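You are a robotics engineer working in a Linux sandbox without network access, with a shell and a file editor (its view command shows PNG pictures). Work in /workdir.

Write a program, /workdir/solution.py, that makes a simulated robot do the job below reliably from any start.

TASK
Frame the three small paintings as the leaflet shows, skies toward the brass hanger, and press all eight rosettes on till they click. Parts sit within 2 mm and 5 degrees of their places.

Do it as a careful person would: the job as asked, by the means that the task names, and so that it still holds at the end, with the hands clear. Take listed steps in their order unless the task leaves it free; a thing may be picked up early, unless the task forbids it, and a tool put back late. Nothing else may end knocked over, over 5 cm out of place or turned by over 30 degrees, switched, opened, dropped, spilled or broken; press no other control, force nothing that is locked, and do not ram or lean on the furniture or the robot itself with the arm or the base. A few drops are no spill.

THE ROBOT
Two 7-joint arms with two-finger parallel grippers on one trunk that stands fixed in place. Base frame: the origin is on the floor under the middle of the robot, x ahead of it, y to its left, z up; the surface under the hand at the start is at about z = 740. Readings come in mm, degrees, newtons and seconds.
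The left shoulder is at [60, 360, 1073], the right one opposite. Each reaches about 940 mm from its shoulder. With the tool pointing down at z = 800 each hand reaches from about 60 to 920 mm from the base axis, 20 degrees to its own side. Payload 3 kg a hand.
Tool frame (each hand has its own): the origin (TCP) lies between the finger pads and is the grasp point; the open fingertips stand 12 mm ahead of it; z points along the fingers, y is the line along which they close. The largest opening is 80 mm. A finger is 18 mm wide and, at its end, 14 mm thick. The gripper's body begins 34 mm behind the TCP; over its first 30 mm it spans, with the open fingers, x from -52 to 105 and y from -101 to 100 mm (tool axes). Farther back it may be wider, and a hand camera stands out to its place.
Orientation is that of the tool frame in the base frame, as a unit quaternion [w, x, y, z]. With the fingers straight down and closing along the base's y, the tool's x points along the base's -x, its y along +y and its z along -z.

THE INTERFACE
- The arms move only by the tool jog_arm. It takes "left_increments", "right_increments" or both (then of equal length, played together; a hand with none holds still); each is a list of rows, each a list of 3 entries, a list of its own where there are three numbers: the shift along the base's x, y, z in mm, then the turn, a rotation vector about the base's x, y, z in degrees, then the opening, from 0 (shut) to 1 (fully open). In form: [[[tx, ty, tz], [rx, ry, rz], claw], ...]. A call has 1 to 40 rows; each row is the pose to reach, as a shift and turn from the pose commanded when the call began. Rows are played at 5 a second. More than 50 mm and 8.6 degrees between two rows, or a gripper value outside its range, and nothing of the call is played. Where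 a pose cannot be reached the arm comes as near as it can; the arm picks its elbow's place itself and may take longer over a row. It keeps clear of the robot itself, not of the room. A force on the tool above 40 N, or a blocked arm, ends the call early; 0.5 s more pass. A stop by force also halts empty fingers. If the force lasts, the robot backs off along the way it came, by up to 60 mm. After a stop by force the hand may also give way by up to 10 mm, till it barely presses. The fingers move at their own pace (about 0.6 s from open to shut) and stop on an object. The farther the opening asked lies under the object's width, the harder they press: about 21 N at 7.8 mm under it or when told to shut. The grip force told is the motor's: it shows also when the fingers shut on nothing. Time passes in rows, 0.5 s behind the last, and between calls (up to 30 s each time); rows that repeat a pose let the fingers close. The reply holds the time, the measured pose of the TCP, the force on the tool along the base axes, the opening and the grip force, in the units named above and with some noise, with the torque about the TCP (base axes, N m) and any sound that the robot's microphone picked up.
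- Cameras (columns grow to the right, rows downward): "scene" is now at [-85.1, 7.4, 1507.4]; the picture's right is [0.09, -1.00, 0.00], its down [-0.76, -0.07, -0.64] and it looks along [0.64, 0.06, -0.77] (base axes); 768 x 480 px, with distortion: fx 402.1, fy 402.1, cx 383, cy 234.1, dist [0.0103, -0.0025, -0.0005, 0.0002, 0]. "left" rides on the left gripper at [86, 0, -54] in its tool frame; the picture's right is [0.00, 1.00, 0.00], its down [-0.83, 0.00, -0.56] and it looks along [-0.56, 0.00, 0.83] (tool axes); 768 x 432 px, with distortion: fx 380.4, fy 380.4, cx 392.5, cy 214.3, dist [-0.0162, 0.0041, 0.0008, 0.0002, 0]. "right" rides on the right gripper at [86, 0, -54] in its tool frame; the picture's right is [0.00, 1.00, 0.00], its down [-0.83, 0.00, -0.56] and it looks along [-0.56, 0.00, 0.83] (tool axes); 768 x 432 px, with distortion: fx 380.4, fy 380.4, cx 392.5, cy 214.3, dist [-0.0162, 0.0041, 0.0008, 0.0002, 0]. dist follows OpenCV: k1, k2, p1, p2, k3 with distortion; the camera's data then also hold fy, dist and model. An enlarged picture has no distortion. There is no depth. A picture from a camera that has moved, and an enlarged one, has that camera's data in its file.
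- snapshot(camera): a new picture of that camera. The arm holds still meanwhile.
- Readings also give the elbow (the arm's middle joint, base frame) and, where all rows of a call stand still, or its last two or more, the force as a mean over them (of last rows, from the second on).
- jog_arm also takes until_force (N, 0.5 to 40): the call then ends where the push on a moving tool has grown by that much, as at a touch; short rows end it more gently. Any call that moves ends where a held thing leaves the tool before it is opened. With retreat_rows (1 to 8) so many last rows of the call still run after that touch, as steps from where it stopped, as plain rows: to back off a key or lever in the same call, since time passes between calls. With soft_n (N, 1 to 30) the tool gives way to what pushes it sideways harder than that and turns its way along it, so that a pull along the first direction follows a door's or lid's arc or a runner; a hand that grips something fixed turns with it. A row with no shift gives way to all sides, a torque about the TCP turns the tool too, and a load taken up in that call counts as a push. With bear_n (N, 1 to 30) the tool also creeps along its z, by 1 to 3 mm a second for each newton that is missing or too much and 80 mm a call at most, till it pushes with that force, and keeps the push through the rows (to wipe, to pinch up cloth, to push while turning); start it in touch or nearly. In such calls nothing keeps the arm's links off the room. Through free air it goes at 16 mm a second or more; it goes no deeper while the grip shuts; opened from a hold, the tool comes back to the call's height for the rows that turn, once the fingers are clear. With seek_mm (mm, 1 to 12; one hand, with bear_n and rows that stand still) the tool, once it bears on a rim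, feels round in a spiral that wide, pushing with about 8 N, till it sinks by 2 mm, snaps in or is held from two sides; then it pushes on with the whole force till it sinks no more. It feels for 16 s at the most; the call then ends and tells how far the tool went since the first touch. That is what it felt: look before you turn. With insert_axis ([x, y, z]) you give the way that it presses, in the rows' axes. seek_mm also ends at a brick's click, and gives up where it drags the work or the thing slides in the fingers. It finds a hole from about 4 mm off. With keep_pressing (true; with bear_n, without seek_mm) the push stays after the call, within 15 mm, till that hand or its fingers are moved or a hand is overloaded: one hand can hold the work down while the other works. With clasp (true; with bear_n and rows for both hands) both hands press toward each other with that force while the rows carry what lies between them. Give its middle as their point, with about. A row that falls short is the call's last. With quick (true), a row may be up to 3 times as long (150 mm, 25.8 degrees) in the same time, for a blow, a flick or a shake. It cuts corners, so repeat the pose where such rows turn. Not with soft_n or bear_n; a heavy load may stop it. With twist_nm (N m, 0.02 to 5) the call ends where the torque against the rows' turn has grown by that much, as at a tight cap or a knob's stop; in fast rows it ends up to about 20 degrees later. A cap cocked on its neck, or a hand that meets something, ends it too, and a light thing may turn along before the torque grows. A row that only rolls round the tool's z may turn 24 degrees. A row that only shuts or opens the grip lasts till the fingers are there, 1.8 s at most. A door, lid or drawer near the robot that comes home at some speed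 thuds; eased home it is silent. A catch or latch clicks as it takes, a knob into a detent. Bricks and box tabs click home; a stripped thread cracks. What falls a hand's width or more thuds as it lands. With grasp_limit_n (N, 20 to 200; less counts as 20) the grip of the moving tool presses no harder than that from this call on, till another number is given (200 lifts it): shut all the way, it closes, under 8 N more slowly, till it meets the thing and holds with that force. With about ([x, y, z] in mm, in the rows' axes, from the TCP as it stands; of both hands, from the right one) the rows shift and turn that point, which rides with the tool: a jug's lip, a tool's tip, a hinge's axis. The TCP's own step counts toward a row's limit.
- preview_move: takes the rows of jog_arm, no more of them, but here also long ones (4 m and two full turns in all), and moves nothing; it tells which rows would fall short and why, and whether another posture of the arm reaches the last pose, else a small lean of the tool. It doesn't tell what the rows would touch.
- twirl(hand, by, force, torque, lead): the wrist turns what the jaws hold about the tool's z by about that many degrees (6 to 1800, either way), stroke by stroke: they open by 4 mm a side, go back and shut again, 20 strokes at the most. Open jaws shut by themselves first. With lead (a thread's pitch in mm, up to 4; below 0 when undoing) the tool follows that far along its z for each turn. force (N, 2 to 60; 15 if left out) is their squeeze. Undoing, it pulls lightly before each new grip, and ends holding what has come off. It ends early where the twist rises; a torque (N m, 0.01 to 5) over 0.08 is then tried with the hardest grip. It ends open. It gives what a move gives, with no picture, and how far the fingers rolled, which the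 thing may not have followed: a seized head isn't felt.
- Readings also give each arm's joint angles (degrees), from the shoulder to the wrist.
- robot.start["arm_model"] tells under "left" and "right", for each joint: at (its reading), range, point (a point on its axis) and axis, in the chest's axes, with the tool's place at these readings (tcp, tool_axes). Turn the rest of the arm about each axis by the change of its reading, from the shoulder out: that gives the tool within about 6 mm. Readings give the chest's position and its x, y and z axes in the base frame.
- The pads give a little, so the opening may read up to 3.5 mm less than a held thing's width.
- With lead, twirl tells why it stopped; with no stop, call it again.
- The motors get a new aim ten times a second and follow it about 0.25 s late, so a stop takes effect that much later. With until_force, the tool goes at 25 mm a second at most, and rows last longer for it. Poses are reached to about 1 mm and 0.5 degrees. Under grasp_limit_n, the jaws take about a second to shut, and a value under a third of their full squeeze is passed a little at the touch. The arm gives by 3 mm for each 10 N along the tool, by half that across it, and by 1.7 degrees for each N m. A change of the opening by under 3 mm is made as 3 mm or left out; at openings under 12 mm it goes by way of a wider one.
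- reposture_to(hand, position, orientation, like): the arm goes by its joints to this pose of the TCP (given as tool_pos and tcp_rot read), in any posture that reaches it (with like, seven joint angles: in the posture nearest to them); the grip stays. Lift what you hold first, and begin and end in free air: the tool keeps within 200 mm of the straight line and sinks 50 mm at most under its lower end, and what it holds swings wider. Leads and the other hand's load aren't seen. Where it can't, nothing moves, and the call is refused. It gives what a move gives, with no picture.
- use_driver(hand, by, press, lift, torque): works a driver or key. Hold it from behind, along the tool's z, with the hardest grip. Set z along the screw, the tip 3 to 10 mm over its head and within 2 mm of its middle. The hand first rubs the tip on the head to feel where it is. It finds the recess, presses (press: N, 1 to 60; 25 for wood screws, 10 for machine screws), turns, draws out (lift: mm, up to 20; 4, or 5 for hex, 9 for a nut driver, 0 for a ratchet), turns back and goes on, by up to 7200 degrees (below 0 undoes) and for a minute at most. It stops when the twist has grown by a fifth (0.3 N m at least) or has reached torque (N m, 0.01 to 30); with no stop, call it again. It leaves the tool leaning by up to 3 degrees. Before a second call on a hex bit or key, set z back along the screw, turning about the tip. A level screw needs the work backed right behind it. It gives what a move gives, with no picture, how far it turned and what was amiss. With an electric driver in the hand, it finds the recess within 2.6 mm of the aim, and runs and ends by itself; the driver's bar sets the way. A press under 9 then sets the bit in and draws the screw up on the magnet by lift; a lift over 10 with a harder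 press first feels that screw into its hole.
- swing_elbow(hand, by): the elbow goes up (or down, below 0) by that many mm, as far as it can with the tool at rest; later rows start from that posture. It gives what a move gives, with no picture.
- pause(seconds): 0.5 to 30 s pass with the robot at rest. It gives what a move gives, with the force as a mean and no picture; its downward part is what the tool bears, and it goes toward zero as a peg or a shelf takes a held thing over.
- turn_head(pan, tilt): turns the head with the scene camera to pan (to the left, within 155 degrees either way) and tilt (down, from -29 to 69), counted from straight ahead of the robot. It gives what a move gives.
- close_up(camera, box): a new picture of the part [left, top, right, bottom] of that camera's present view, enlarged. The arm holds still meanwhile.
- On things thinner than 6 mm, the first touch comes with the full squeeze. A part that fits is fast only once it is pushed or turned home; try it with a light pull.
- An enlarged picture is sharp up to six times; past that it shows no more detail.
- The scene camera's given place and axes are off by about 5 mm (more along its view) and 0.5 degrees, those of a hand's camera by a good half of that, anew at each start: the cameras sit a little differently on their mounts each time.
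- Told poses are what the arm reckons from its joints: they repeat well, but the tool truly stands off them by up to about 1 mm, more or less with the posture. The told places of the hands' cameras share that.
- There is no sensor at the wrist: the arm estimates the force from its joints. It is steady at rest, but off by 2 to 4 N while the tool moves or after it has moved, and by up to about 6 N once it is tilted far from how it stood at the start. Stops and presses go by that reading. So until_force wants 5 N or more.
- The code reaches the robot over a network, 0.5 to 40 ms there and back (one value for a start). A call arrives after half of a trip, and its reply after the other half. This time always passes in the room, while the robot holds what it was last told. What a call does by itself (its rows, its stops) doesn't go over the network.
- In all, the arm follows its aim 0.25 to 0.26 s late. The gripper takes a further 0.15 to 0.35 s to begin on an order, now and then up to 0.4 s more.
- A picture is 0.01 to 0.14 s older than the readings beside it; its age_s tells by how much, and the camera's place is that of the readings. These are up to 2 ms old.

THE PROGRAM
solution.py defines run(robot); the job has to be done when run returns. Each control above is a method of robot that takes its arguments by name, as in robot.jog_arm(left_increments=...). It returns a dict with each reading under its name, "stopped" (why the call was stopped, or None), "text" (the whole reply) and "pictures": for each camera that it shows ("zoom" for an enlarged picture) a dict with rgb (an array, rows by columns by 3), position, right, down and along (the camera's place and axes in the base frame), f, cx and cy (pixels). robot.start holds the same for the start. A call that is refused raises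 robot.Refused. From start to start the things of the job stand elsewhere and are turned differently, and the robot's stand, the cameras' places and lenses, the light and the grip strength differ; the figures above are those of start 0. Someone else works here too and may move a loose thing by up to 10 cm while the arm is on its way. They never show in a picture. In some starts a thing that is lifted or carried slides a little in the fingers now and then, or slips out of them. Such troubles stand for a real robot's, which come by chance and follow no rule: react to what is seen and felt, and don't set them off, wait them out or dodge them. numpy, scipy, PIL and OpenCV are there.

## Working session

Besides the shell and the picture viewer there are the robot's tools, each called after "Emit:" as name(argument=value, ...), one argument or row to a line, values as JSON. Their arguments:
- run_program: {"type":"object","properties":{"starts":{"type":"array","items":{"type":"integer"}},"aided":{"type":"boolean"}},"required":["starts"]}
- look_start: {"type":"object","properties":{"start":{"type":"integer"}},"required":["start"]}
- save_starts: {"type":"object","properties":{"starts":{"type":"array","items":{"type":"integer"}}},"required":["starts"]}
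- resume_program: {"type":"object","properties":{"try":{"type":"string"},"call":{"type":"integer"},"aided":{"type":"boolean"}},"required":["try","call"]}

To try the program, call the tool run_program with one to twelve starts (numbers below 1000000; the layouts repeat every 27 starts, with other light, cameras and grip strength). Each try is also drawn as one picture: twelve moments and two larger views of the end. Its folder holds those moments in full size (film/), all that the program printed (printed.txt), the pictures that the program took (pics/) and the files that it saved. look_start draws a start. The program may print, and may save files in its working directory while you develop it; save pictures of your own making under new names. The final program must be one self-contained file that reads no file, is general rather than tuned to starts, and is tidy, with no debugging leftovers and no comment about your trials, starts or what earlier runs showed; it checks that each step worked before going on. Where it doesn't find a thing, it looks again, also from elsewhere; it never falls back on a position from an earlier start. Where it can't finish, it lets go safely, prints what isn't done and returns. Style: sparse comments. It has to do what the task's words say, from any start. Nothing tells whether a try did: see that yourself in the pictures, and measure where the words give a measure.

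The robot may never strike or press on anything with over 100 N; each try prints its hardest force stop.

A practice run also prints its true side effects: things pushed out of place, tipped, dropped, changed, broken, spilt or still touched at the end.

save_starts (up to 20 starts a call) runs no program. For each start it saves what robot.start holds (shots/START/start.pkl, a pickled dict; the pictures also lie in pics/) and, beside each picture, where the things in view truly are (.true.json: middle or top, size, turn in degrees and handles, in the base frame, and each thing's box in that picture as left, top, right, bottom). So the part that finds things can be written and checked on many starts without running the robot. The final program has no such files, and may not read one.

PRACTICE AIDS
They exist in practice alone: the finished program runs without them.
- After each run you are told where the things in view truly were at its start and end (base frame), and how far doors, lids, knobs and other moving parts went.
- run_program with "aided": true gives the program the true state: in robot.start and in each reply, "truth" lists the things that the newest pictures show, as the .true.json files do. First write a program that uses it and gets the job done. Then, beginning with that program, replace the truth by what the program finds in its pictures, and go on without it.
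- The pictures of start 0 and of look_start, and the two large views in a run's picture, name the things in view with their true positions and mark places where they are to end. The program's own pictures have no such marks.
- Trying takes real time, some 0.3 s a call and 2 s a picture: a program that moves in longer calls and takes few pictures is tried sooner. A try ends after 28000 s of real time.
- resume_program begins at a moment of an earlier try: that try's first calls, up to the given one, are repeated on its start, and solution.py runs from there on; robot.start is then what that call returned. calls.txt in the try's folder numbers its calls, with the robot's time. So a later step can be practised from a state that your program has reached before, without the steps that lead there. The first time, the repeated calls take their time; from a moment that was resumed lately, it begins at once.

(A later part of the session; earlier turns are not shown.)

```bash
cd /workdir; ls; wc -l src/*.py; cat src/a_geom.py src/b_vision.py
```

```text
__pycache__
build.sh
dev
exp
exp.sh
pics
runs
shots
solution.py
src
start0
tmp
  239 src/a_geom.py
  296 src/b_vision.py
  217 src/c_plan.py
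  523 src/d_job.py
   72 src/z_debug.py
 1347 total
"""Assemble the triple picture frame: paintings, long rails, short rails, rosettes.

Lengths are in mm, angles in degrees, poses are 4x4 matrices in the robot's base frame.
"""
import itertools
from collections import namedtuple
from functools import cached_property, lru_cache

import cv2
import numpy as np
from numpy.linalg import inv, norm
from scipy.ndimage import maximum_filter, maximum_filter1d
from scipy.optimize import least_squares
from scipy.spatial.transform import Rotation

TABLE = 740.0
SIDE = {"left": 1, "right": -1}
SAME = np.eye(4)
DOWN = np.diag([-1.0, 1.0, -1.0, 1.0])

Thing = namedtuple("Thing", "shape pose")


# ---------------------------------------------------------------- poses

def frame(shift=(0, 0, 0), turn=(0, 0, 0)):
    pose = np.eye(4)
    pose[:3, :3] = Rotation.from_rotvec(turn, degrees=True).as_matrix()
    pose[:3, 3] = shift
    return pose


def flat(x=0.0, y=0.0, z=0.0, yaw=0.0):
    c, s = np.cos(np.radians(yaw)), np.sin(np.radians(yaw))
    return np.array([[c, -s, 0, x], [s, c, 0, y], [0, 0, 1, z], [0, 0, 0, 1]])


def raised(pose, by):
    return flat(z=by) @ pose


def apply(pose, points):
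    return np.asarray(points) @ pose[:3, :3].T + pose[:3, 3]


def turn_of(pose):
    return Rotation.from_matrix(pose[:3, :3]).as_rotvec(degrees=True)


def yaw_of(pose):
    return np.degrees(np.arctan2(-pose[0, 1], pose[1, 1]))


def lean_of(pose):
    return np.degrees(np.arccos(np.clip(pose[2, 2], -1, 1)))


def wrap(angle, period=360):
    return (angle + period / 2) % period - period / 2


def gap(a, b):
    """Distance and angle between two poses."""
    return norm(a[:3, 3] - b[:3, 3]), norm(turn_of(inv(a) @ b))


# ---------------------------------------------------------------- shapes

def box(x, y, z):
    """A box from three spans; a single number is a half width."""
    return np.array([(-s, s) if np.isscalar(s) else sorted(s) for s in (x, y, z)], float).T


def corners(solid):
    return np.array(list(itertools.product(*solid.T)))


def line(a, b):
    a, b = np.array(a, float), np.array(b, float)
    length = norm(b - a)
    count = max(1, round(length / np.clip(length / 12, 1.5, 6)))
    points = a + np.outer((np.arange(count) + 0.5) / count, b - a)
    return np.hstack([points, np.tile((b - a) / length, (count, 1))])


def ring(x, y, z, radius, count=24, wave=0.0):
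    def at(angle):
        r = radius + wave * np.cos(10 * angle)
        return np.c_[x + r * np.cos(angle), y + r * np.sin(angle), np.full(count, z)]
    angle = np.arange(count) * 2 * np.pi / count
    along = at(angle + 0.01) - at(angle - 0.01)
    return np.hstack([at(angle), along / norm(along, axis=1)[:, None]])


def box_edges(solids):
    """Points and directions along the edges of a union of boxes."""
    solids = np.array(solids)
    edges = np.vstack([line(a, b) for solid in solids
                       for a, b in itertools.combinations(corners(solid), 2) if (a != b).sum() == 1])
    edges = np.unique(edges.round(4), axis=0)
    points, along = edges[:, :3], edges[:, 3:]
    filled = 0
    for u, v in itertools.product((-0.05, 0.05), repeat=2):
        probe = (points + 0.01 * along + u * np.roll(along, 1, 1) + v * np.roll(along, 2, 1))[:, None]
        filled = filled + ((probe > solids[:, 0]) & (probe < solids[:, 1])).all(2).any(1)
    return edges[filled % 2 == 1]


def stripes(x0, x1):
    lines = [line((x0, y, 18), (x1, y, 18)) for y in (-9.4, -7.6, 7.6, 9.4)]
    return lines + [line((x, y - 0.9, 18), (x, y + 0.9, 18)) for x in (x0, x1) for y in (-8.5, 8.5)]


class Shape:
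    """Boxes that fill a thing, the edges that show on it, and its upright round posts."""

    def __init__(self, solids, edges=(), posts=()):
        self.solids = np.array(solids).reshape(-1, 2, 3)
        self.edges = np.vstack([np.zeros((0, 6)), *edges])
        self.posts = posts

    def outline(self, eye):
        edges = [self.edges]
        for x, y, radius, z0, z1 in self.posts:
            across = np.array([y - eye[1], eye[0] - x])
            across *= radius / norm(across)
            edges += [line((*foot, z0), (*foot, z1)) for foot in ((x, y) + across, (x, y) - across)]
        return np.vstack(edges)

    def hides(self, points, eye):
        ray = eye - points
        ray = np.where(np.abs(ray) < 1e-6, 1e-6, ray)[:, None]
        a = (self.solids[:, 0] + 0.03 - points[:, None]) / ray
        b = (self.solids[:, 1] - 0.03 - points[:, None]) / ray
        enter, leave = np.minimum(a, b).max(2), np.maximum(a, b).min(2)
        return ((leave > np.maximum(enter, 0)) & (enter < 1)).any(1)


class Kind(Shape):
    """A loose part: x is its length, the fingers close along y, z starts at its foot.

    bands: its colours along x against the table; tips: fingertip heights over its foot, the
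    shallow one first; spots: where along x it can be gripped; period: its symmetry about z.
    """

    def __init__(self, name, size, bands, tips, spots, period, *geometry):
        super().__init__(*geometry)
        self.name, self.size, self.bands = name, np.array(size, float), np.array(bands)
        self.tips, self.spots, self.period = tips, spots, period
        self.bulk = box(size[0] / 2, size[1] / 2, (0, size[2]))


def make_painting(name, bands):
    solids = [box(41.5, 29, (0, 9))]
    return Kind(name + " painting", (83, 58, 9), bands, (4.2, 1.8), (0, 10, -10, 20, -20, 30, -30),
                360, solids, [box_edges(solids)])


def make_long_rail():
    solids = [box(146.5, 7.5, (0, 6.4)), box(146.5, 12, (6.4, 9))]
    marks = [ring(x, 0, 9, 2.72) for x in (-112.5, -37.5, 37.5, 112.5)]
    for x0, x1 in ((-146.5, -125), (-100, -50), (-25, 25), (50, 100), (125, 146.5)):
        solids.append(box((x0, x1), 12, (9, 18)))
        marks += stripes(max(x0 + 3, -142.8), min(x1 - 3, 142.8))
    spots = (0, 15, -15, 60, -60, 75, -75, 90, -90, 136, -136)
    return Kind("long rail", (293, 24, 18), [WALNUT], (8.5, 3), spots, 180,
                solids, [box_edges(solids), *marks])


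def make_short_rail():
    solids = [box(84, 12, (9, 18))]
    for span in ((-84, -62.5), (-37.5, 37.5), (62.5, 84)):
        solids += [box(span, 12, (6.5, 9)), box(span, 7.7, (0, 6.5))]
    marks = [ring(x, 0, 18, 3.0, 36) for x in (-50, 50)] + stripes(-80.5, 80.5)
    spots = (0, 12, -12, 24, -24, 40, -40, 55, -55, 74, -74)
    return Kind("short rail", (168, 24, 18), [WALNUT], (8.5, 3), spots, 180,
                solids, [box_edges(solids), *marks])


def make_rosette():
    solids = [box(x, y, (0, 8.2)) for x, y in ((9.2, 2), (8.1, 4.7), (6.6, 6.6), (4.7, 8.1), (2, 9.2))]
    solids += [box(5.6, 5.6, (8.2, 10)), box(2.8, 2.8, (10, 12.6))]
    marks = [ring(0, 0, 0, 10.0, 100, 0.45), ring(0, 0, 10.2, 8.67, 80, 0.4), ring(0, 0, 10.7, 4.6, 40)]
    return Kind("rosette", (20, 20, 13.4), [BRASS], (3,), (0,), 36, solids, marks, [(0, 0, 10.2, 0.5, 8)])


def make_board():
    solids = [box(62.8, 125, (0, 6))] + [box((42.35 * s, 62.8 * s), 125, (6, 9)) for s in (-1, 1)]
    for span in ((-125, -104.85), (-45.15, -29.85), (29.85, 45.15), (104.85, 125)):
        solids.append(box(42.35, span, (6, 9)))
    edges = box_edges(solids)
    marks = [edges[edges[:, 2] > 5]] + [ring(x, y, PIN_TOP, 1.25, 8) for x, y in PINS]
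    solids += [box((x - 2, x + 2), (y - 2, y + 2), (9, PIN_TOP - 0.5)) for x, y in PINS]
    return Shape(solids, marks, [(x, y, 2.5, 10, PIN_TOP - 2) for x, y in PINS])


def make_cleats():
    solids = [box((62 * s, 82.5 * s), (49 * t, 101 * t), (0, 7.3)) for s in (-1, 1) for t in (-1, 1)]
    solids += [box(36, (124 * s, 144.5 * s), (0, 7.3)) for s in (-1, 1)]
    return Shape(solids + [box((62, 90), 11.5, (0, 7.3))])


def make_fingers(opening):
    solids = []
    for s in (-1, 1):
        inner = opening / 2 + 0.6
        solids += [box(9.5, (s * inner, s * (inner + 14)), (-7, 12)),
                   box(11, (s * (inner + 3), s * (inner + 21)), (-16, -7)),
                   box(12, (s * (inner + 5), s * (inner + 28)), (-34, -16))]
    return Shape(solids)


def on_leaflet(across, up):
    across, up = np.broadcast_arrays(across, up)
    return np.stack([0.5075 * up, across, 3 + 0.8616 * up], -1)


def make_leaflet():
    lines = [((-210, v), (210, v)) for v in (0, 299)] + [((u, 0), (u, 299)) for u in (-210, 210)]
    lines += [((-201, v), (201, v)) for v in (6.5, 138, 269)]
    lines += [((u, 6.5), (u, 269)) for u in (-201, 100.5, 201)]
    lines += [((u, 138), (u, 269)) for u in (0, -100.5)] + [((-50.5, 6.5), (-50.5, 138))]
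    return Shape([], [line(on_leaflet(*a), on_leaflet(*b)) for a, b in lines])


PINS = [(x, y) for y in (112.5, 37.5, -37.5, -112.5) for x in (50, -50)]
PIN_TOP = 34.5

# Colours are log ratios to the table: brightness, red over green, green over blue.
WALNUT, BRASS, PINE = (-0.85, 0.24, 0.06), (-0.5, 0.17, 0.5), (0.0, 0.11, 0.17)
HILL = make_painting("hill", [(-0.3, -0.18, 0.18), (-0.2, -0.18, 0.06), (0.1, -0.15, -0.18)])
FIELD = make_painting("field", [(-0.2, 0.18, 0.53), (-0.15, 0.12, 0.39), (0.15, 0.01, 0.03)])
MOOR = make_painting("moor", [(-0.38, 0.18, -0.22), (-0.2, 0.13, -0.12), (-0.22, 0.05, -0.17)])
PAINTINGS = (HILL, FIELD, MOOR)
LONG_RAIL, SHORT_RAIL, ROSETTE = make_long_rail(), make_short_rail(), make_rosette()
BOARD, CLEATS, LEAFLET = make_board(), make_cleats(), make_leaflet()
LEAFLET_BULK = Shape([box((0.589 * z - 5, 330), 212, (z, z + 6)) for z in range(0, 268, 6)])


# ---------------------------------------------------------------- vision

class View:
    """An undistorted picture with its camera; error is the camera's mounting error."""

    def __init__(self, picture, error=SAME):
        axes = np.array([picture[key] for key in ("right", "down", "along")]).T
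        self.told = frame(picture["position"], turn_of(axes))
        self.pose = self.told @ error
        self.lens = np.array([[picture["f"], 0, picture["cx"]], [0, picture["f"], picture["cy"]], [0, 0, 1]])
        rgb = np.asarray(picture["rgb"], np.float32)
        self.size = rgb.shape[1::-1]
        if picture.get("dist") is not None:
            maps = cv2.initUndistortRectifyMap(self.lens, np.array(picture["dist"], float), None,
                                               self.lens, self.size, cv2.CV_32FC1)
            rgb = cv2.remap(rgb, *maps, cv2.INTER_CUBIC, borderMode=cv2.BORDER_REPLICATE)
        self.rgb = rgb.clip(0, 255)

    @property
    def eye(self):
        return self.pose[:3, 3]

    def project(self, points, pose=SAME):
        rays = apply(inv(self.pose) @ pose, points) @ self.lens.T
        return rays[..., :2] / np.maximum(rays[..., 2:], 1)

    def shows(self, pixels, border=4):
        return ((pixels > border) & (pixels < np.subtract(self.size, border + 1))).all(-1)

    def colours(self, points):
        """Log brightness and two log colour ratios at a grid of points."""
        pixels = self.project(points).astype(np.float32)
        rgb = cv2.remap(cv2.blur(self.rgb, (3, 3)), pixels, None, cv2.INTER_LINEAR)
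        r, g, b = np.moveaxis(np.log(rgb + 10), -1, 0)
        return np.stack([(r + g + b) / 3, r - g, g - b], -1), rgb.max(-1) > 0

    @cached_property
    def tones(self):
        return cv2.GaussianBlur(np.log(self.rgb + 25), (0, 0), 0.7)

    @cached_property
    def edge_distance(self):
        """For each of 12 directions, every pixel's distance to an edge that runs that way."""
        tones = cv2.GaussianBlur(self.tones, (0, 0), 0.7)
        dx, dy = (cv2.Sobel(tones, cv2.CV_32F, *order) / 8 for order in ((1, 0), (0, 1)))
        xx, xy, yy = (dx * dx).sum(2), (dx * dy).sum(2), (dy * dy).sum(2)
        angle, strength = np.arctan2(2 * xy, xx - yy) / 2, np.sqrt(xx + yy)
        strength *= 100 / max(np.median(strength), 0.003)
        dx, dy = ((strength * part(angle)).clip(-30000, 30000).astype(np.int16) for part in (np.cos, np.sin))
        edges = cv2.Canny(dx, dy, 220, 350, L2gradient=True) > 0
        return np.array([
            cv2.distanceTransform(np.uint8(~edges | (np.cos(2 * angle - k * np.pi / 6) < 0.8)), cv2.DIST_L2, 3)
            for k in range(12)])

    def edge_offsets(self, pixels, normals, width):
        """Offset along each normal to the nearest clear edge, and how clear it is."""
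        steps = np.arange(-2 * width - 2, 2 * width + 2.1, 0.5)
        spots = pixels[:, None] + steps[:, None] * normals[:, None]
        along = (normals @ [[0, 1], [-1, 0]])[:, None]
        profile = sum(cv2.remap(self.tones, np.float32(spots + k * along), None, cv2.INTER_CUBIC)
                      for k in (-1.5, 0, 1.5)) / 3
        slope, steps = norm(profile[:, 2:] - profile[:, :-2], axis=2), steps[2:-2]
        before, here, after = slope[:, :-2], slope[:, 1:-1], slope[:, 2:]
        merit = (here > before) * (here >= after) * np.minimum(here, 0.1) * np.exp(-0.5 * (steps / width) ** 2)
        pick = np.arange(len(pixels)), merit.argmax(1)
        a, b, c = before[pick], here[pick], after[pick]
        offsets = steps[pick[1]] + 0.25 * np.clip((a - c) / np.minimum(a - 2 * b + c, -1e-6), -1, 1)
        return offsets, (merit[pick] > 0.008) * np.minimum(b / 0.06, 1)


def visible_edges(view, group, pose, blockers):
    """Edge points and directions of a group, in its own frame, that the view can show."""
    eye = apply(inv(pose), view.eye)
    points, along = [], []
    for shape, place in group:
        edges = shape.outline(apply(inv(place), eye))
        points.append(apply(place, edges[:, :3]))
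        along.append(edges[:, 3:] @ place[:3, :3].T)
    points, along = np.vstack(points), np.vstack(along)
    ray = points - eye
    seen = view.shows(view.project(points, pose), 6) & (norm(np.cross(ray, along), axis=1) > 0.2 * norm(ray, axis=1))
    for shape, place in [*group, *((b.shape, inv(pose) @ b.pose) for b in blockers)]:
        seen[seen] = ~shape.hides(apply(inv(place), points[seen]), apply(inv(place), eye))
    return points[seen], along[seen]


def linearise(view, points, along, pose, change):
    """Pixels and normals of edge points, and how a change of pose moves them along the normals."""
    def at(spots, change):
        return view.project(spots, pose @ frame(change[:3], change[3:]))
    pixels = at(points, change)
    normals = (at(points + 0.1 * along, change) - pixels) @ [[0, 1], [-1, 0]]
    normals /= norm(normals, axis=1)[:, None] + 1e-9
    rates = [((at(points, change + 0.01 * axis) - pixels) * normals).sum(1) / 0.01 for axis in np.eye(6)]
    bins = np.round(np.arctan2(normals[:, 1], normals[:, 0]) * 12 / np.pi).astype(int) % 12
    return pixels, normals, np.array(rates).T, bins


def search(view, points, along, pose, spread, count=2000):
    """The change of pose within the spread that lays the most edge points on edges."""
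    random = np.random.default_rng(0)
    keep = random.permutation(len(points))[:260]
    points = points[keep]
    _, _, rates, bins = linearise(view, points, along[keep], pose, np.zeros(6))
    stiffness = (rates * spread).T @ (rates * spread) / len(points)
    tolerance = 2.0
    while np.sqrt(1 + 2 * np.linalg.eigvalsh(stiffness) / tolerance ** 2).prod() > count / 8:
        tolerance *= 1.2
    camera = view.lens @ (inv(view.pose) @ pose)[:3]
    tries = random.uniform(-1, 1, (count, 6))
    for tolerance in np.geomspace(1.5 * tolerance, 2, 3 + int(2 * np.log2(tolerance / 2))):
        changes = tries * spread
        rays = np.float32(camera[:, :3] @ Rotation.from_rotvec(changes[:, 3:], degrees=True).as_matrix())
        rays = rays @ np.float32(points.T) + np.float32(changes[:, :3] @ camera[:, :3].T + camera[:, 3])[..., None]
        u, v = (np.int32(rays[:, k] / rays[:, 2] + 0.5).clip(0, view.size[k] - 1) for k in (0, 1))
        merit = np.maximum(0, 1 - view.edge_distance[bins, v, u] / tolerance).mean(1)
        best = tries[np.argsort(0.01 * (tries ** 2).sum(1) - merit)[:count // 12]]
        scatter = np.linalg.cholesky(inv(stiffness / (0.2 * tolerance) ** 2 + 16 * np.eye(6)))
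        tries = np.repeat(best, 8, 0)
        tries = np.vstack([best, (tries + random.normal(size=tries.shape) @ scatter.T).clip(-1, 1)])
    return best[0] * spread


def locate(view, group, pose, spread, blockers=()):
    """Fit a group of shapes to the picture, within a spread of shifts and turns about a pose.

    Returns the pose and the share of the group's edges that the picture bears out.
    """
    spread = np.array(spread, float)
    points, along = visible_edges(view, group, pose, blockers)
    if len(points) < 15:
        return pose, 0.0
    change = search(view, points, along, pose, spread)
    points, along = visible_edges(view, group, pose @ frame(change[:3], change[3:]), blockers)
    if len(points) < 15:
        return pose, 0.0
    for width in (3, 2, 2, 1.5, 1.2, 1.2):
        pixels, normals, rates, bins = linearise(view, points, along, pose, change)
        offsets, clearness = view.edge_offsets(pixels, normals, width)
        step = np.zeros(6)
        for _ in range(4):
            weights = clearness / (1 + ((offsets - rates @ step) / (0.5 * width)) ** 2) * min(1, 150 / len(points))
            step = np.linalg.solve(rates.T * weights @ rates + np.diag(1 / spread ** 2),
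                                   rates.T * weights @ offsets - change / spread ** 2)
        change = change + step
    u, v = np.clip(pixels + 0.5, 0, np.subtract(view.size, 1)).astype(int).T
    return pose @ frame(change[:3], change[3:]), np.mean(view.edge_distance[bins, v, u] < 1.5)


def locate_one(view, thing, spread, blockers=(), pivot=(0, 0, 0)):
    """locate() for a single thing, whose turns go about a pivot in its own frame."""
    pivot = frame(pivot)
    pose, support = locate(view, [Thing(thing.shape, inv(pivot))], thing.pose @ pivot, spread, blockers)
    return pose @ inv(pivot), support


def level(pose, z=TABLE, eye=None):
    """A pose laid flat at a height; it gets there along the ray from an eye, or else straight."""
    spot = pose[:3, 3]
    if eye is not None:
        spot = eye + (spot - eye) * (z - eye[2]) / (spot[2] - eye[2])
    return flat(spot[0], spot[1], z, yaw_of(pose))


def calibrate(sightings, board, board_spread, camera_spread):
    """The board's pose and a camera's mounting error that best explain (view, board pose) fits."""
    marks = np.array([(x, y, z) for x, y in PINS for z in (9, 22)])
    spread = np.concatenate([board_spread, camera_spread])

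    def unpack(x):
        return board @ flat(x[0], x[1], 0, x[2]), frame(x[3:6], x[6:])

    def misfit(x):
        pose, error = unpack(x)
        misses = [view.project(marks, view.pose @ inv(view.told @ error) @ pose) - view.project(marks, seen)
                  for view, seen in sightings]
        return np.concatenate([np.ravel(misses), x / spread])

    result = least_squares(misfit, np.zeros(9))
    return *unpack(result.x), np.abs(result.fun[:-9]).max()


class TopView:
    """The table seen from above, as colours relative to the bare table."""

    CELL = 4.0
    XS, YS = np.arange(252, 1040, CELL), np.arange(-651, 790, CELL)
    HEIGHT = TABLE + 7

    def __init__(self, view):
        self.view = view
        grid = np.stack(np.broadcast_arrays(self.XS[:, None], self.YS, self.HEIGHT), -1)
        colours, shown = view.colours(grid)
        colours -= np.median(colours[shown & (np.abs(grid[..., 1]) < 400)], axis=0)
        strange = ~shown | (norm(colours[..., 1:], axis=2) > 0.1)
        self.table = shown & (strange.mean(0) < 0.8) & (strange.mean(1) < 0.8)[:, None]
        colours[~self.table] = 0
        colours[..., 0] -= cv2.medianBlur(np.uint8((colours[..., 0] * 50 + 128).clip(0, 255)), 41) / 50 - 2.56
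        self.colours = np.float32(colours * self.table[..., None])

    def silhouette(self, things, margin):
        mask = np.zeros(self.table.shape, np.uint8)
        for shape, pose in things:
            for solid in shape.solids:
                rays = apply(pose, corners(solid + [[-margin], [margin]] * np.array([1, 1, 0]))) - self.view.eye
                spots = self.view.eye + rays * (self.HEIGHT - self.view.eye[2]) / rays[:, 2:]
                cells = (spots[:, 1::-1] - (self.YS[0], self.XS[0])) / self.CELL
                cv2.fillConvexPoly(mask, cv2.convexHull(np.int32(cells.round())), 1)
        return mask > 0

    def blank(self, things, margin):
        self.colours[self.silhouette(things, margin)] = 0

    def matches(self, size, bands, yaws, count):
        """The poses where a rectangle of colour bands on bare table fits best, with their merit."""
        weights = np.float32([0.2, 1.3, 0.8])
        colours = self.colours * weights
        energy = (colours ** 2).sum(2)
        reach = int((norm(size[:2]) / 2 + 16) / self.CELL)
        x, y = np.mgrid[-reach:reach + 1, -reach:reach + 1] * self.CELL
        best, best_yaw = np.zeros(energy.shape), np.zeros(energy.shape)
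        for yaw in yaws:
            u, v = np.tensordot(flat(yaw=-yaw)[:2, :2], [x, y], 1)
            outside = np.maximum(np.abs(u) - size[0] / 2, np.abs(v) - size[1] / 2)
            band = np.int32((u / size[0] + 0.5) * len(bands)).clip(0, len(bands) - 1)
            pattern = np.float32(np.array(bands)[band] * weights * np.clip(1 - outside / 4, 0, 1)[..., None])
            own = (pattern ** 2).sum()
            shared = sum(cv2.filter2D(colours[..., k], -1, pattern[..., k]) for k in range(3))
            there = cv2.filter2D(energy, -1, np.float32(outside < 11))
            merit = shared / np.sqrt(own * np.maximum(there, 0.3 * own))
            best_yaw[merit > best] = yaw
            best = np.maximum(best, merit)
        peaks = np.argwhere((best == maximum_filter(best, 5)) & (best > 0.5))
        peaks = sorted(peaks, key=lambda cell: -best[tuple(cell)])[:count]
        return [(flat(self.XS[i], self.YS[j], TABLE, best_yaw[i, j]), best[i, j]) for i, j in peaks]


def footprint(thing, margin=0.0):
    spots = apply(thing.pose, corners(thing.shape.bulk + [[-margin], [margin]]))
    return cv2.convexHull(np.float32(spots[:, :2]))


def overlap(a, b, margin):
    return cv2.intersectConvexConvex(footprint(a, margin), footprint(b))[0] > 0


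def find_parts(top, wanted):
    """The loose parts in a top view; wanted tells how many there are of each kind."""
    parts = []
    for kind, step in ((LONG_RAIL, 4), (SHORT_RAIL, 6), (HILL, 15), (MOOR, 15), (FIELD, 15), (ROSETTE, 36)):
        if not wanted[kind]:
            continue
        sure, likely = [], []
        for pose, merit in top.matches(kind.size, kind.bands, range(0, kind.period, step), 30):
            if len(sure) == wanted[kind] or any(overlap(Thing(kind, pose), other, -4) for other in parts + sure):
                continue
            if kind is not ROSETTE:
                pose, merit = locate_one(top.view, Thing(kind, pose), (14, 8, 0.3, 0.1, 0.1, step))
            if merit > 0.7:
                sure.append(Thing(kind, level(pose)))
            elif merit > 0.5:
                likely.append((merit, Thing(kind, level(pose))))
        for _, part in sorted(likely, key=lambda entry: -entry[0]):
            if len(sure) < wanted[kind] and not any(overlap(part, other, -4) for other in parts + sure):
                sure.append(part)
        top.blank([Thing(Shape(kind.bulk), part.pose) for part in sure], 3)
        parts += sure
    return parts


def read_leaflet(view, leaflet):
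    """The paintings from left to right, as the leaflet's view from above shows them."""
    across, up = np.meshgrid(np.linspace(-8, 8, 9), np.linspace(47, 60, 9))
    grounds = [view.colours(apply(leaflet, on_leaflet(middle + across, up)))[0].mean((0, 1))
               for middle in (-91, -126.3, -161.6)]
    return max(itertools.permutations(PAINTINGS),
               key=lambda order: sum(kind.bands[0, 1:] @ seen[1:] for kind, seen in zip(order, grounds)))


def stitch(tiles, focal=950):
    """One wide picture from enlarged pictures that share a camera pose."""
    spans = np.array([[(np.array(corner) - (t["cx"], t["cy"])) * focal / t["f"]
                       for corner in ((0, 0), t["rgb"].shape[1::-1])] for t in tiles])
    low, high = spans[:, 0].min(0), spans[:, 1].max(0)
    size = tuple(int(n) for n in high - low)
    total, weight = 0, 1e-6
    for tile, span in zip(tiles, spans):
        warp = np.c_[np.eye(2) * focal / tile["f"], span[0] - low]
        fade = cv2.distanceTransform(np.pad(np.ones(np.subtract(tile["rgb"].shape[:2], 2), np.uint8), 1),
                                     cv2.DIST_L1, 3) ** 3
        fade = cv2.warpAffine(fade, warp, size)[..., None]
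        total = total + fade * cv2.warpAffine(np.float32(tile["rgb"]), warp, size, flags=cv2.INTER_CUBIC)
        weight = weight + fade
    return dict(tiles[0], rgb=total / weight, f=focal, cx=-low[0], cy=-low[1])
```

```bash
cd /workdir; cat src/c_plan.py
```

```text
# ---------------------------------------------------------------- planning

Grasp = namedtuple("Grasp", "cost hand pose opening grip")
Plan = namedtuple("Plan", "cost part grasp slot goal")

PITCHES = (0, 10, -10, 18, -18, 25, -25, 33, -33, 40, -40, 47, -47)
# Ways to lower the open fingers: spare opening, sideways shift, room around them, cost.
ENTRIES = ((16, 0, 4, 0), (11, 0, 2.5, 0.3), (7, 0, 1.5, 0.8), (9, 2.5, 1, 1.2), (9, -2.5, 1, 1.2),
           (4, 0, 0.5, 2), (8, 2.8, 0, 3), (8, -2.8, 0, 3))
RELEASE = 4.0


class Terrain:
    """The height of whatever stands on the table, in half millimetre cells."""

    LOW = np.array([180, -720])

    def __init__(self, things):
        solids = [apply(pose, corners(solid)) for shape, pose in things for solid in shape.solids]
        self.blocks = [(cv2.convexHull(self.cells(spots)), float(spots[:, 2].max())) for spots in solids]
        self.leaflets = [inv(pose) for shape, pose in things if shape is LEAFLET_BULK]
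        self.maps = {}

    def cells(self, spots):
        return np.int32(2 * (spots[:, :2] - self.LOW) + 0.5).clip(0, (1999, 3199))

    def heights(self, room):
        """The height map with every thing widened by some room."""
        if room not in self.maps:
            self.maps[room] = heights = np.full((3200, 2000), TABLE, np.float32)
            for outline, top in sorted(self.blocks, key=lambda block: block[1]):
                cv2.fillConvexPoly(heights, outline, top)
                cv2.polylines(heights, [outline], True, top, max(1, int(4 * room)))
        return self.maps[room]

    def clearance(self, pose, points, room=0):
        spots = apply(pose, points)
        x, y = self.cells(spots).T
        heights = self.heights(room)[y, x]
        for leaflet in self.leaflets:
            x, y, z = apply(leaflet, spots).T
            hollow = (np.abs(np.abs(y) - room - 205) < 9) & (x - 0.589 * z > 12 + 1.2 * room)
            heights[hollow] = TABLE + 4
        return (spots[:, 2] - heights).min()


def skin(solid, step, face):
    """Points on one z face of a box (0 low, 1 high), and up its two x faces."""
    xs, ys, zs = (np.linspace(a, b, 1 + int(np.ceil((b - a) / step))) for a, b in solid.T)
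    return np.array([*itertools.product(xs, ys, [solid[face, 2]]),
                     *itertools.product(xs[[0, -1]], ys, zs[::2])])


@lru_cache(maxsize=None)
def gripper_points(opening):
    body = [box(26, 103, (-110, -33)), box((-53, -26), 19, (-80, -42)), box((70, 107), 17, (-82, -35)),
            box(42, (-96, 0), (-150, -109))]
    points = [skin(solid, 3.5, 1) for solid in make_fingers(opening - 1.2).solids]
    points += [skin(solid, 7, 1) for solid in body]
    return np.vstack(points + [ring(0, 0, z, 50)[:, :3] for z in range(-300, -100, 24)])


def shoulder(hand):
    return np.array([60, 360 * SIDE[hand], 1073])


def inward(hand, pose):
    """The level direction from a pose toward the hand's shoulder."""
    way = (shoulder(hand) - pose[:3, 3]) * (1, 1, 0)
    return way / norm(way)


def wrist_twist(hand, pose):
    """How far the last joint stands from the middle of its range, and the yaw of that middle."""
    x, y, _ = pose[:3, 3] - shoulder(hand)
    middle = np.degrees(np.arctan2(y, x)) - 45 * SIDE[hand]
    return wrap(yaw_of(pose) - middle), middle


def strain(hand, pose):
    """How awkward a tool pose is for an arm; infinite when out of reach."""
    axis = pose[:3, 2]
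    back = shoulder(hand) - (pose[:3, 3] - 207 * axis)
    aside = back - (back @ axis) * axis
    slack = 719.4 - norm(back - 88 * aside / norm(aside))
    twist = abs(wrist_twist(hand, pose)[0])
    across = -SIDE[hand] * pose[1, 3]
    if slack < 5 or twist > 150 or across > 330:
        return np.inf
    return max(0, 45 - slack) / 12 + max(0, twist - 80) / 40 + max(0, across - 60) / 200


def grips(kind):
    """Tool poses in a part's frame, each with its cost."""
    for spot, pitch, tip in itertools.product(kind.spots, PITCHES, kind.tips):
        height = tip + 12 * np.cos(np.radians(pitch)) + 9 * abs(np.sin(np.radians(pitch)))
        cost = (spot / 45) ** 2 + abs(spot) / 60 + (pitch / 16) ** 2 + abs(pitch) / 12 + 0.5 * (tip < kind.tips[0])
        for flip in (0, 180) if kind.period == 360 else (0,):
            yield cost, flat(spot, 0, height, flip) @ frame(turn=(0, pitch, 0)) @ DOWN


def twins(thing):
    """The poses in which a part looks the same."""
    return [thing.pose @ flat(yaw=yaw) for yaw in range(0, 360, 18 if thing.shape is ROSETTE else thing.shape.period)]


def grasps(part, terrain, hands, dislike):
    """For each hand and grip, the best way to take a part, the cheapest first."""
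    found = []
    for hand, (cost, grip) in itertools.product(hands, grips(part.shape)):
        ways = []
        for pose in twins(part):
            effort = strain(hand, pose @ grip)
            for spare, shift, room, extra in ENTRIES if effort < np.inf else ():
                opening, tool = part.shape.size[1] + spare, pose @ grip @ flat(y=shift)
                if terrain.clearance(tool, gripper_points(opening), room) > 0.8:
                    ways.append(Grasp(cost + effort + extra + dislike(hand, tool), hand, tool, opening, grip))
                    break
        found += sorted(ways, key=lambda way: way.cost)[:1]
    return sorted(found, key=lambda way: way.cost)


def best_goal(hand, grip, slot, terrain):
    """The cost and pose of the best way to set a held part down at a slot."""
    points = gripper_points(slot.shape.size[1] + RELEASE)
    ways = [(strain(hand, pose @ grip), pose) for pose in twins(slot)]
    for cost, pose in sorted(ways, key=lambda way: way[0]):
        if cost < np.inf and terrain.clearance(pose @ grip, points) > 0.4:
            return cost, pose
    return np.inf, None


def best_plan(part, ways, slots, terrain):
    """The cheapest pair of a grasp and a slot; slots come with a cost of their own."""
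    best = Plan(np.inf, part, None, None, None)
    for grasp in ways:
        for extra, slot in slots:
            if grasp.cost + extra < best.cost:
                cost, goal = best_goal(grasp.hand, grasp.grip, slot, terrain)
                if grasp.cost + extra + cost < best.cost:
                    best = Plan(grasp.cost + extra + cost, part, grasp, slot, goal)
    return best


def touches(part, hands, dislike):
    """Ways to set the shut fingertips on top of a part, the cheapest first."""
    kind, tips = part.shape, corners(box(9, 14, (11, 12)))
    ways = []
    for hand, bearing, lean in itertools.product(hands, (0, 15, -15, 30, -30), range(0, 56, 7)):
        back = apply(flat(yaw=bearing), inward(hand, part.pose))
        tilt = frame(turn=lean * np.cross((0, 0, 1), back)) @ flat(yaw=wrist_twist(hand, part.pose)[1])
        for spin, spot in itertools.product(range(-140, 141, 14), kind.spots[:1] + kind.spots[-2:]):
            tool = tilt @ flat(yaw=spin) @ DOWN
            ends = apply(tool, tips)
            touch = apply(part.pose, (spot, 0, kind.size[2])) - (3 * back + (0, 0, 2)) * (kind is ROSETTE)
            tool[:3, 3] = touch - np.average(ends, 0, np.exp(-ends[:, 2]))
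            cost = lean / 8 + abs(bearing) / 40 + strain(hand, tool)
            if cost < np.inf:
                ways.append(Grasp(cost + dislike(hand, tool), hand, tool, 0, None))
    return sorted(ways, key=lambda way: way.cost)


def plan_drag(part, terrain, hands, dislike):
    """Slide a part that cannot be gripped, toward the robot if there is room."""
    fingers, sole = gripper_points(0), skin(part.shape.bulk, 5, 0)
    pulls = sorted(itertools.product((90, 60, 35), range(-175, 176, 25)), key=lambda p: abs(p[1]) - p[0])
    for room, way in itertools.product((10, 5, 2), touches(part, hands, dislike)):
        if terrain.clearance(way.pose, fingers, room) > 3:
            for length, bearing in pulls:
                shift = apply(flat(yaw=bearing), length * inward(way.hand, way.pose))
                steps = [frame(share * shift) for share in np.linspace(1, 0.2, 9)]
                if strain(way.hand, steps[0] @ way.pose) < np.inf and on_table(steps[0] @ part.pose) and all(
                        terrain.clearance(step @ part.pose, sole, room / 2) > -1
                        and terrain.clearance(step @ way.pose, fingers, room) > 3 for step in steps):
                    return Plan(12 + way.cost, part, way, None, steps[0] @ part.pose)
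    return Plan(np.inf, part, None, None, None)


def on_table(pose):
    return 340 < pose[0, 3] < 950 and -470 < pose[1, 3] < 560


def between(hand, a, b, step, turn_step=6.0):
    """Poses along the straight line from a to b, turning the way that the wrist allows."""
    yaws = [sum(wrist_twist(hand, pose)) for pose in (a, b)]
    rests = [flat(yaw=-yaw) @ pose for yaw, pose in zip(yaws, (a, b))]
    lean = turn_of(rests[1] @ inv(rests[0]))
    shift = b[:3, 3] - a[:3, 3]
    count = int(np.ceil(max(norm(shift) / step, (abs(yaws[1] - yaws[0]) + norm(lean)) / turn_step, 0.5)))
    poses = []
    for t in np.arange(1, count + 1) / count:
        poses.append(flat(yaw=yaws[0] + t * (yaws[1] - yaws[0])) @ frame(turn=t * lean) @ rests[0])
        poses[-1][:3, 3] = a[:3, 3] + t * shift
    return poses


def route(hand, a, b, points, terrain):
    """Poses from above a to above b that keep the points clear of the terrain."""
    def lift(pose):
        way = min(gap(pose, end)[0] for end in (a, b))
        return max(0, 9 - terrain.clearance(pose, points, 2.5 if way < 50 else 10))

    routes = []
    pulls = [(0, 0), (-130, 0), (-100, 90 * SIDE[hand])]
    for pull_a, pull_b in itertools.product(pulls, repeat=2):
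        stops = [a, flat(*pull_a) @ a, flat(*pull_b) @ b, b]
        poses = [a] + [pose for pair in zip(stops, stops[1:]) if gap(*pair) > (0.1, 0.1)
                       for pose in between(hand, *pair, 22)]
        lifts = maximum_filter1d([lift(pose) for pose in poses], 5)
        poses = [raised(pose, lift) for pose, lift in zip(poses, lifts)]
        unreachable = any(strain(hand, pose) == np.inf for pose in poses[1:-1])
        routes.append((lifts.max() + 0.25 * (norm(pull_a) + norm(pull_b)) + 200 * unreachable, poses))
        if routes[0][0] < 65:
            break
    return min(routes, key=lambda entry: entry[0])[1]
```

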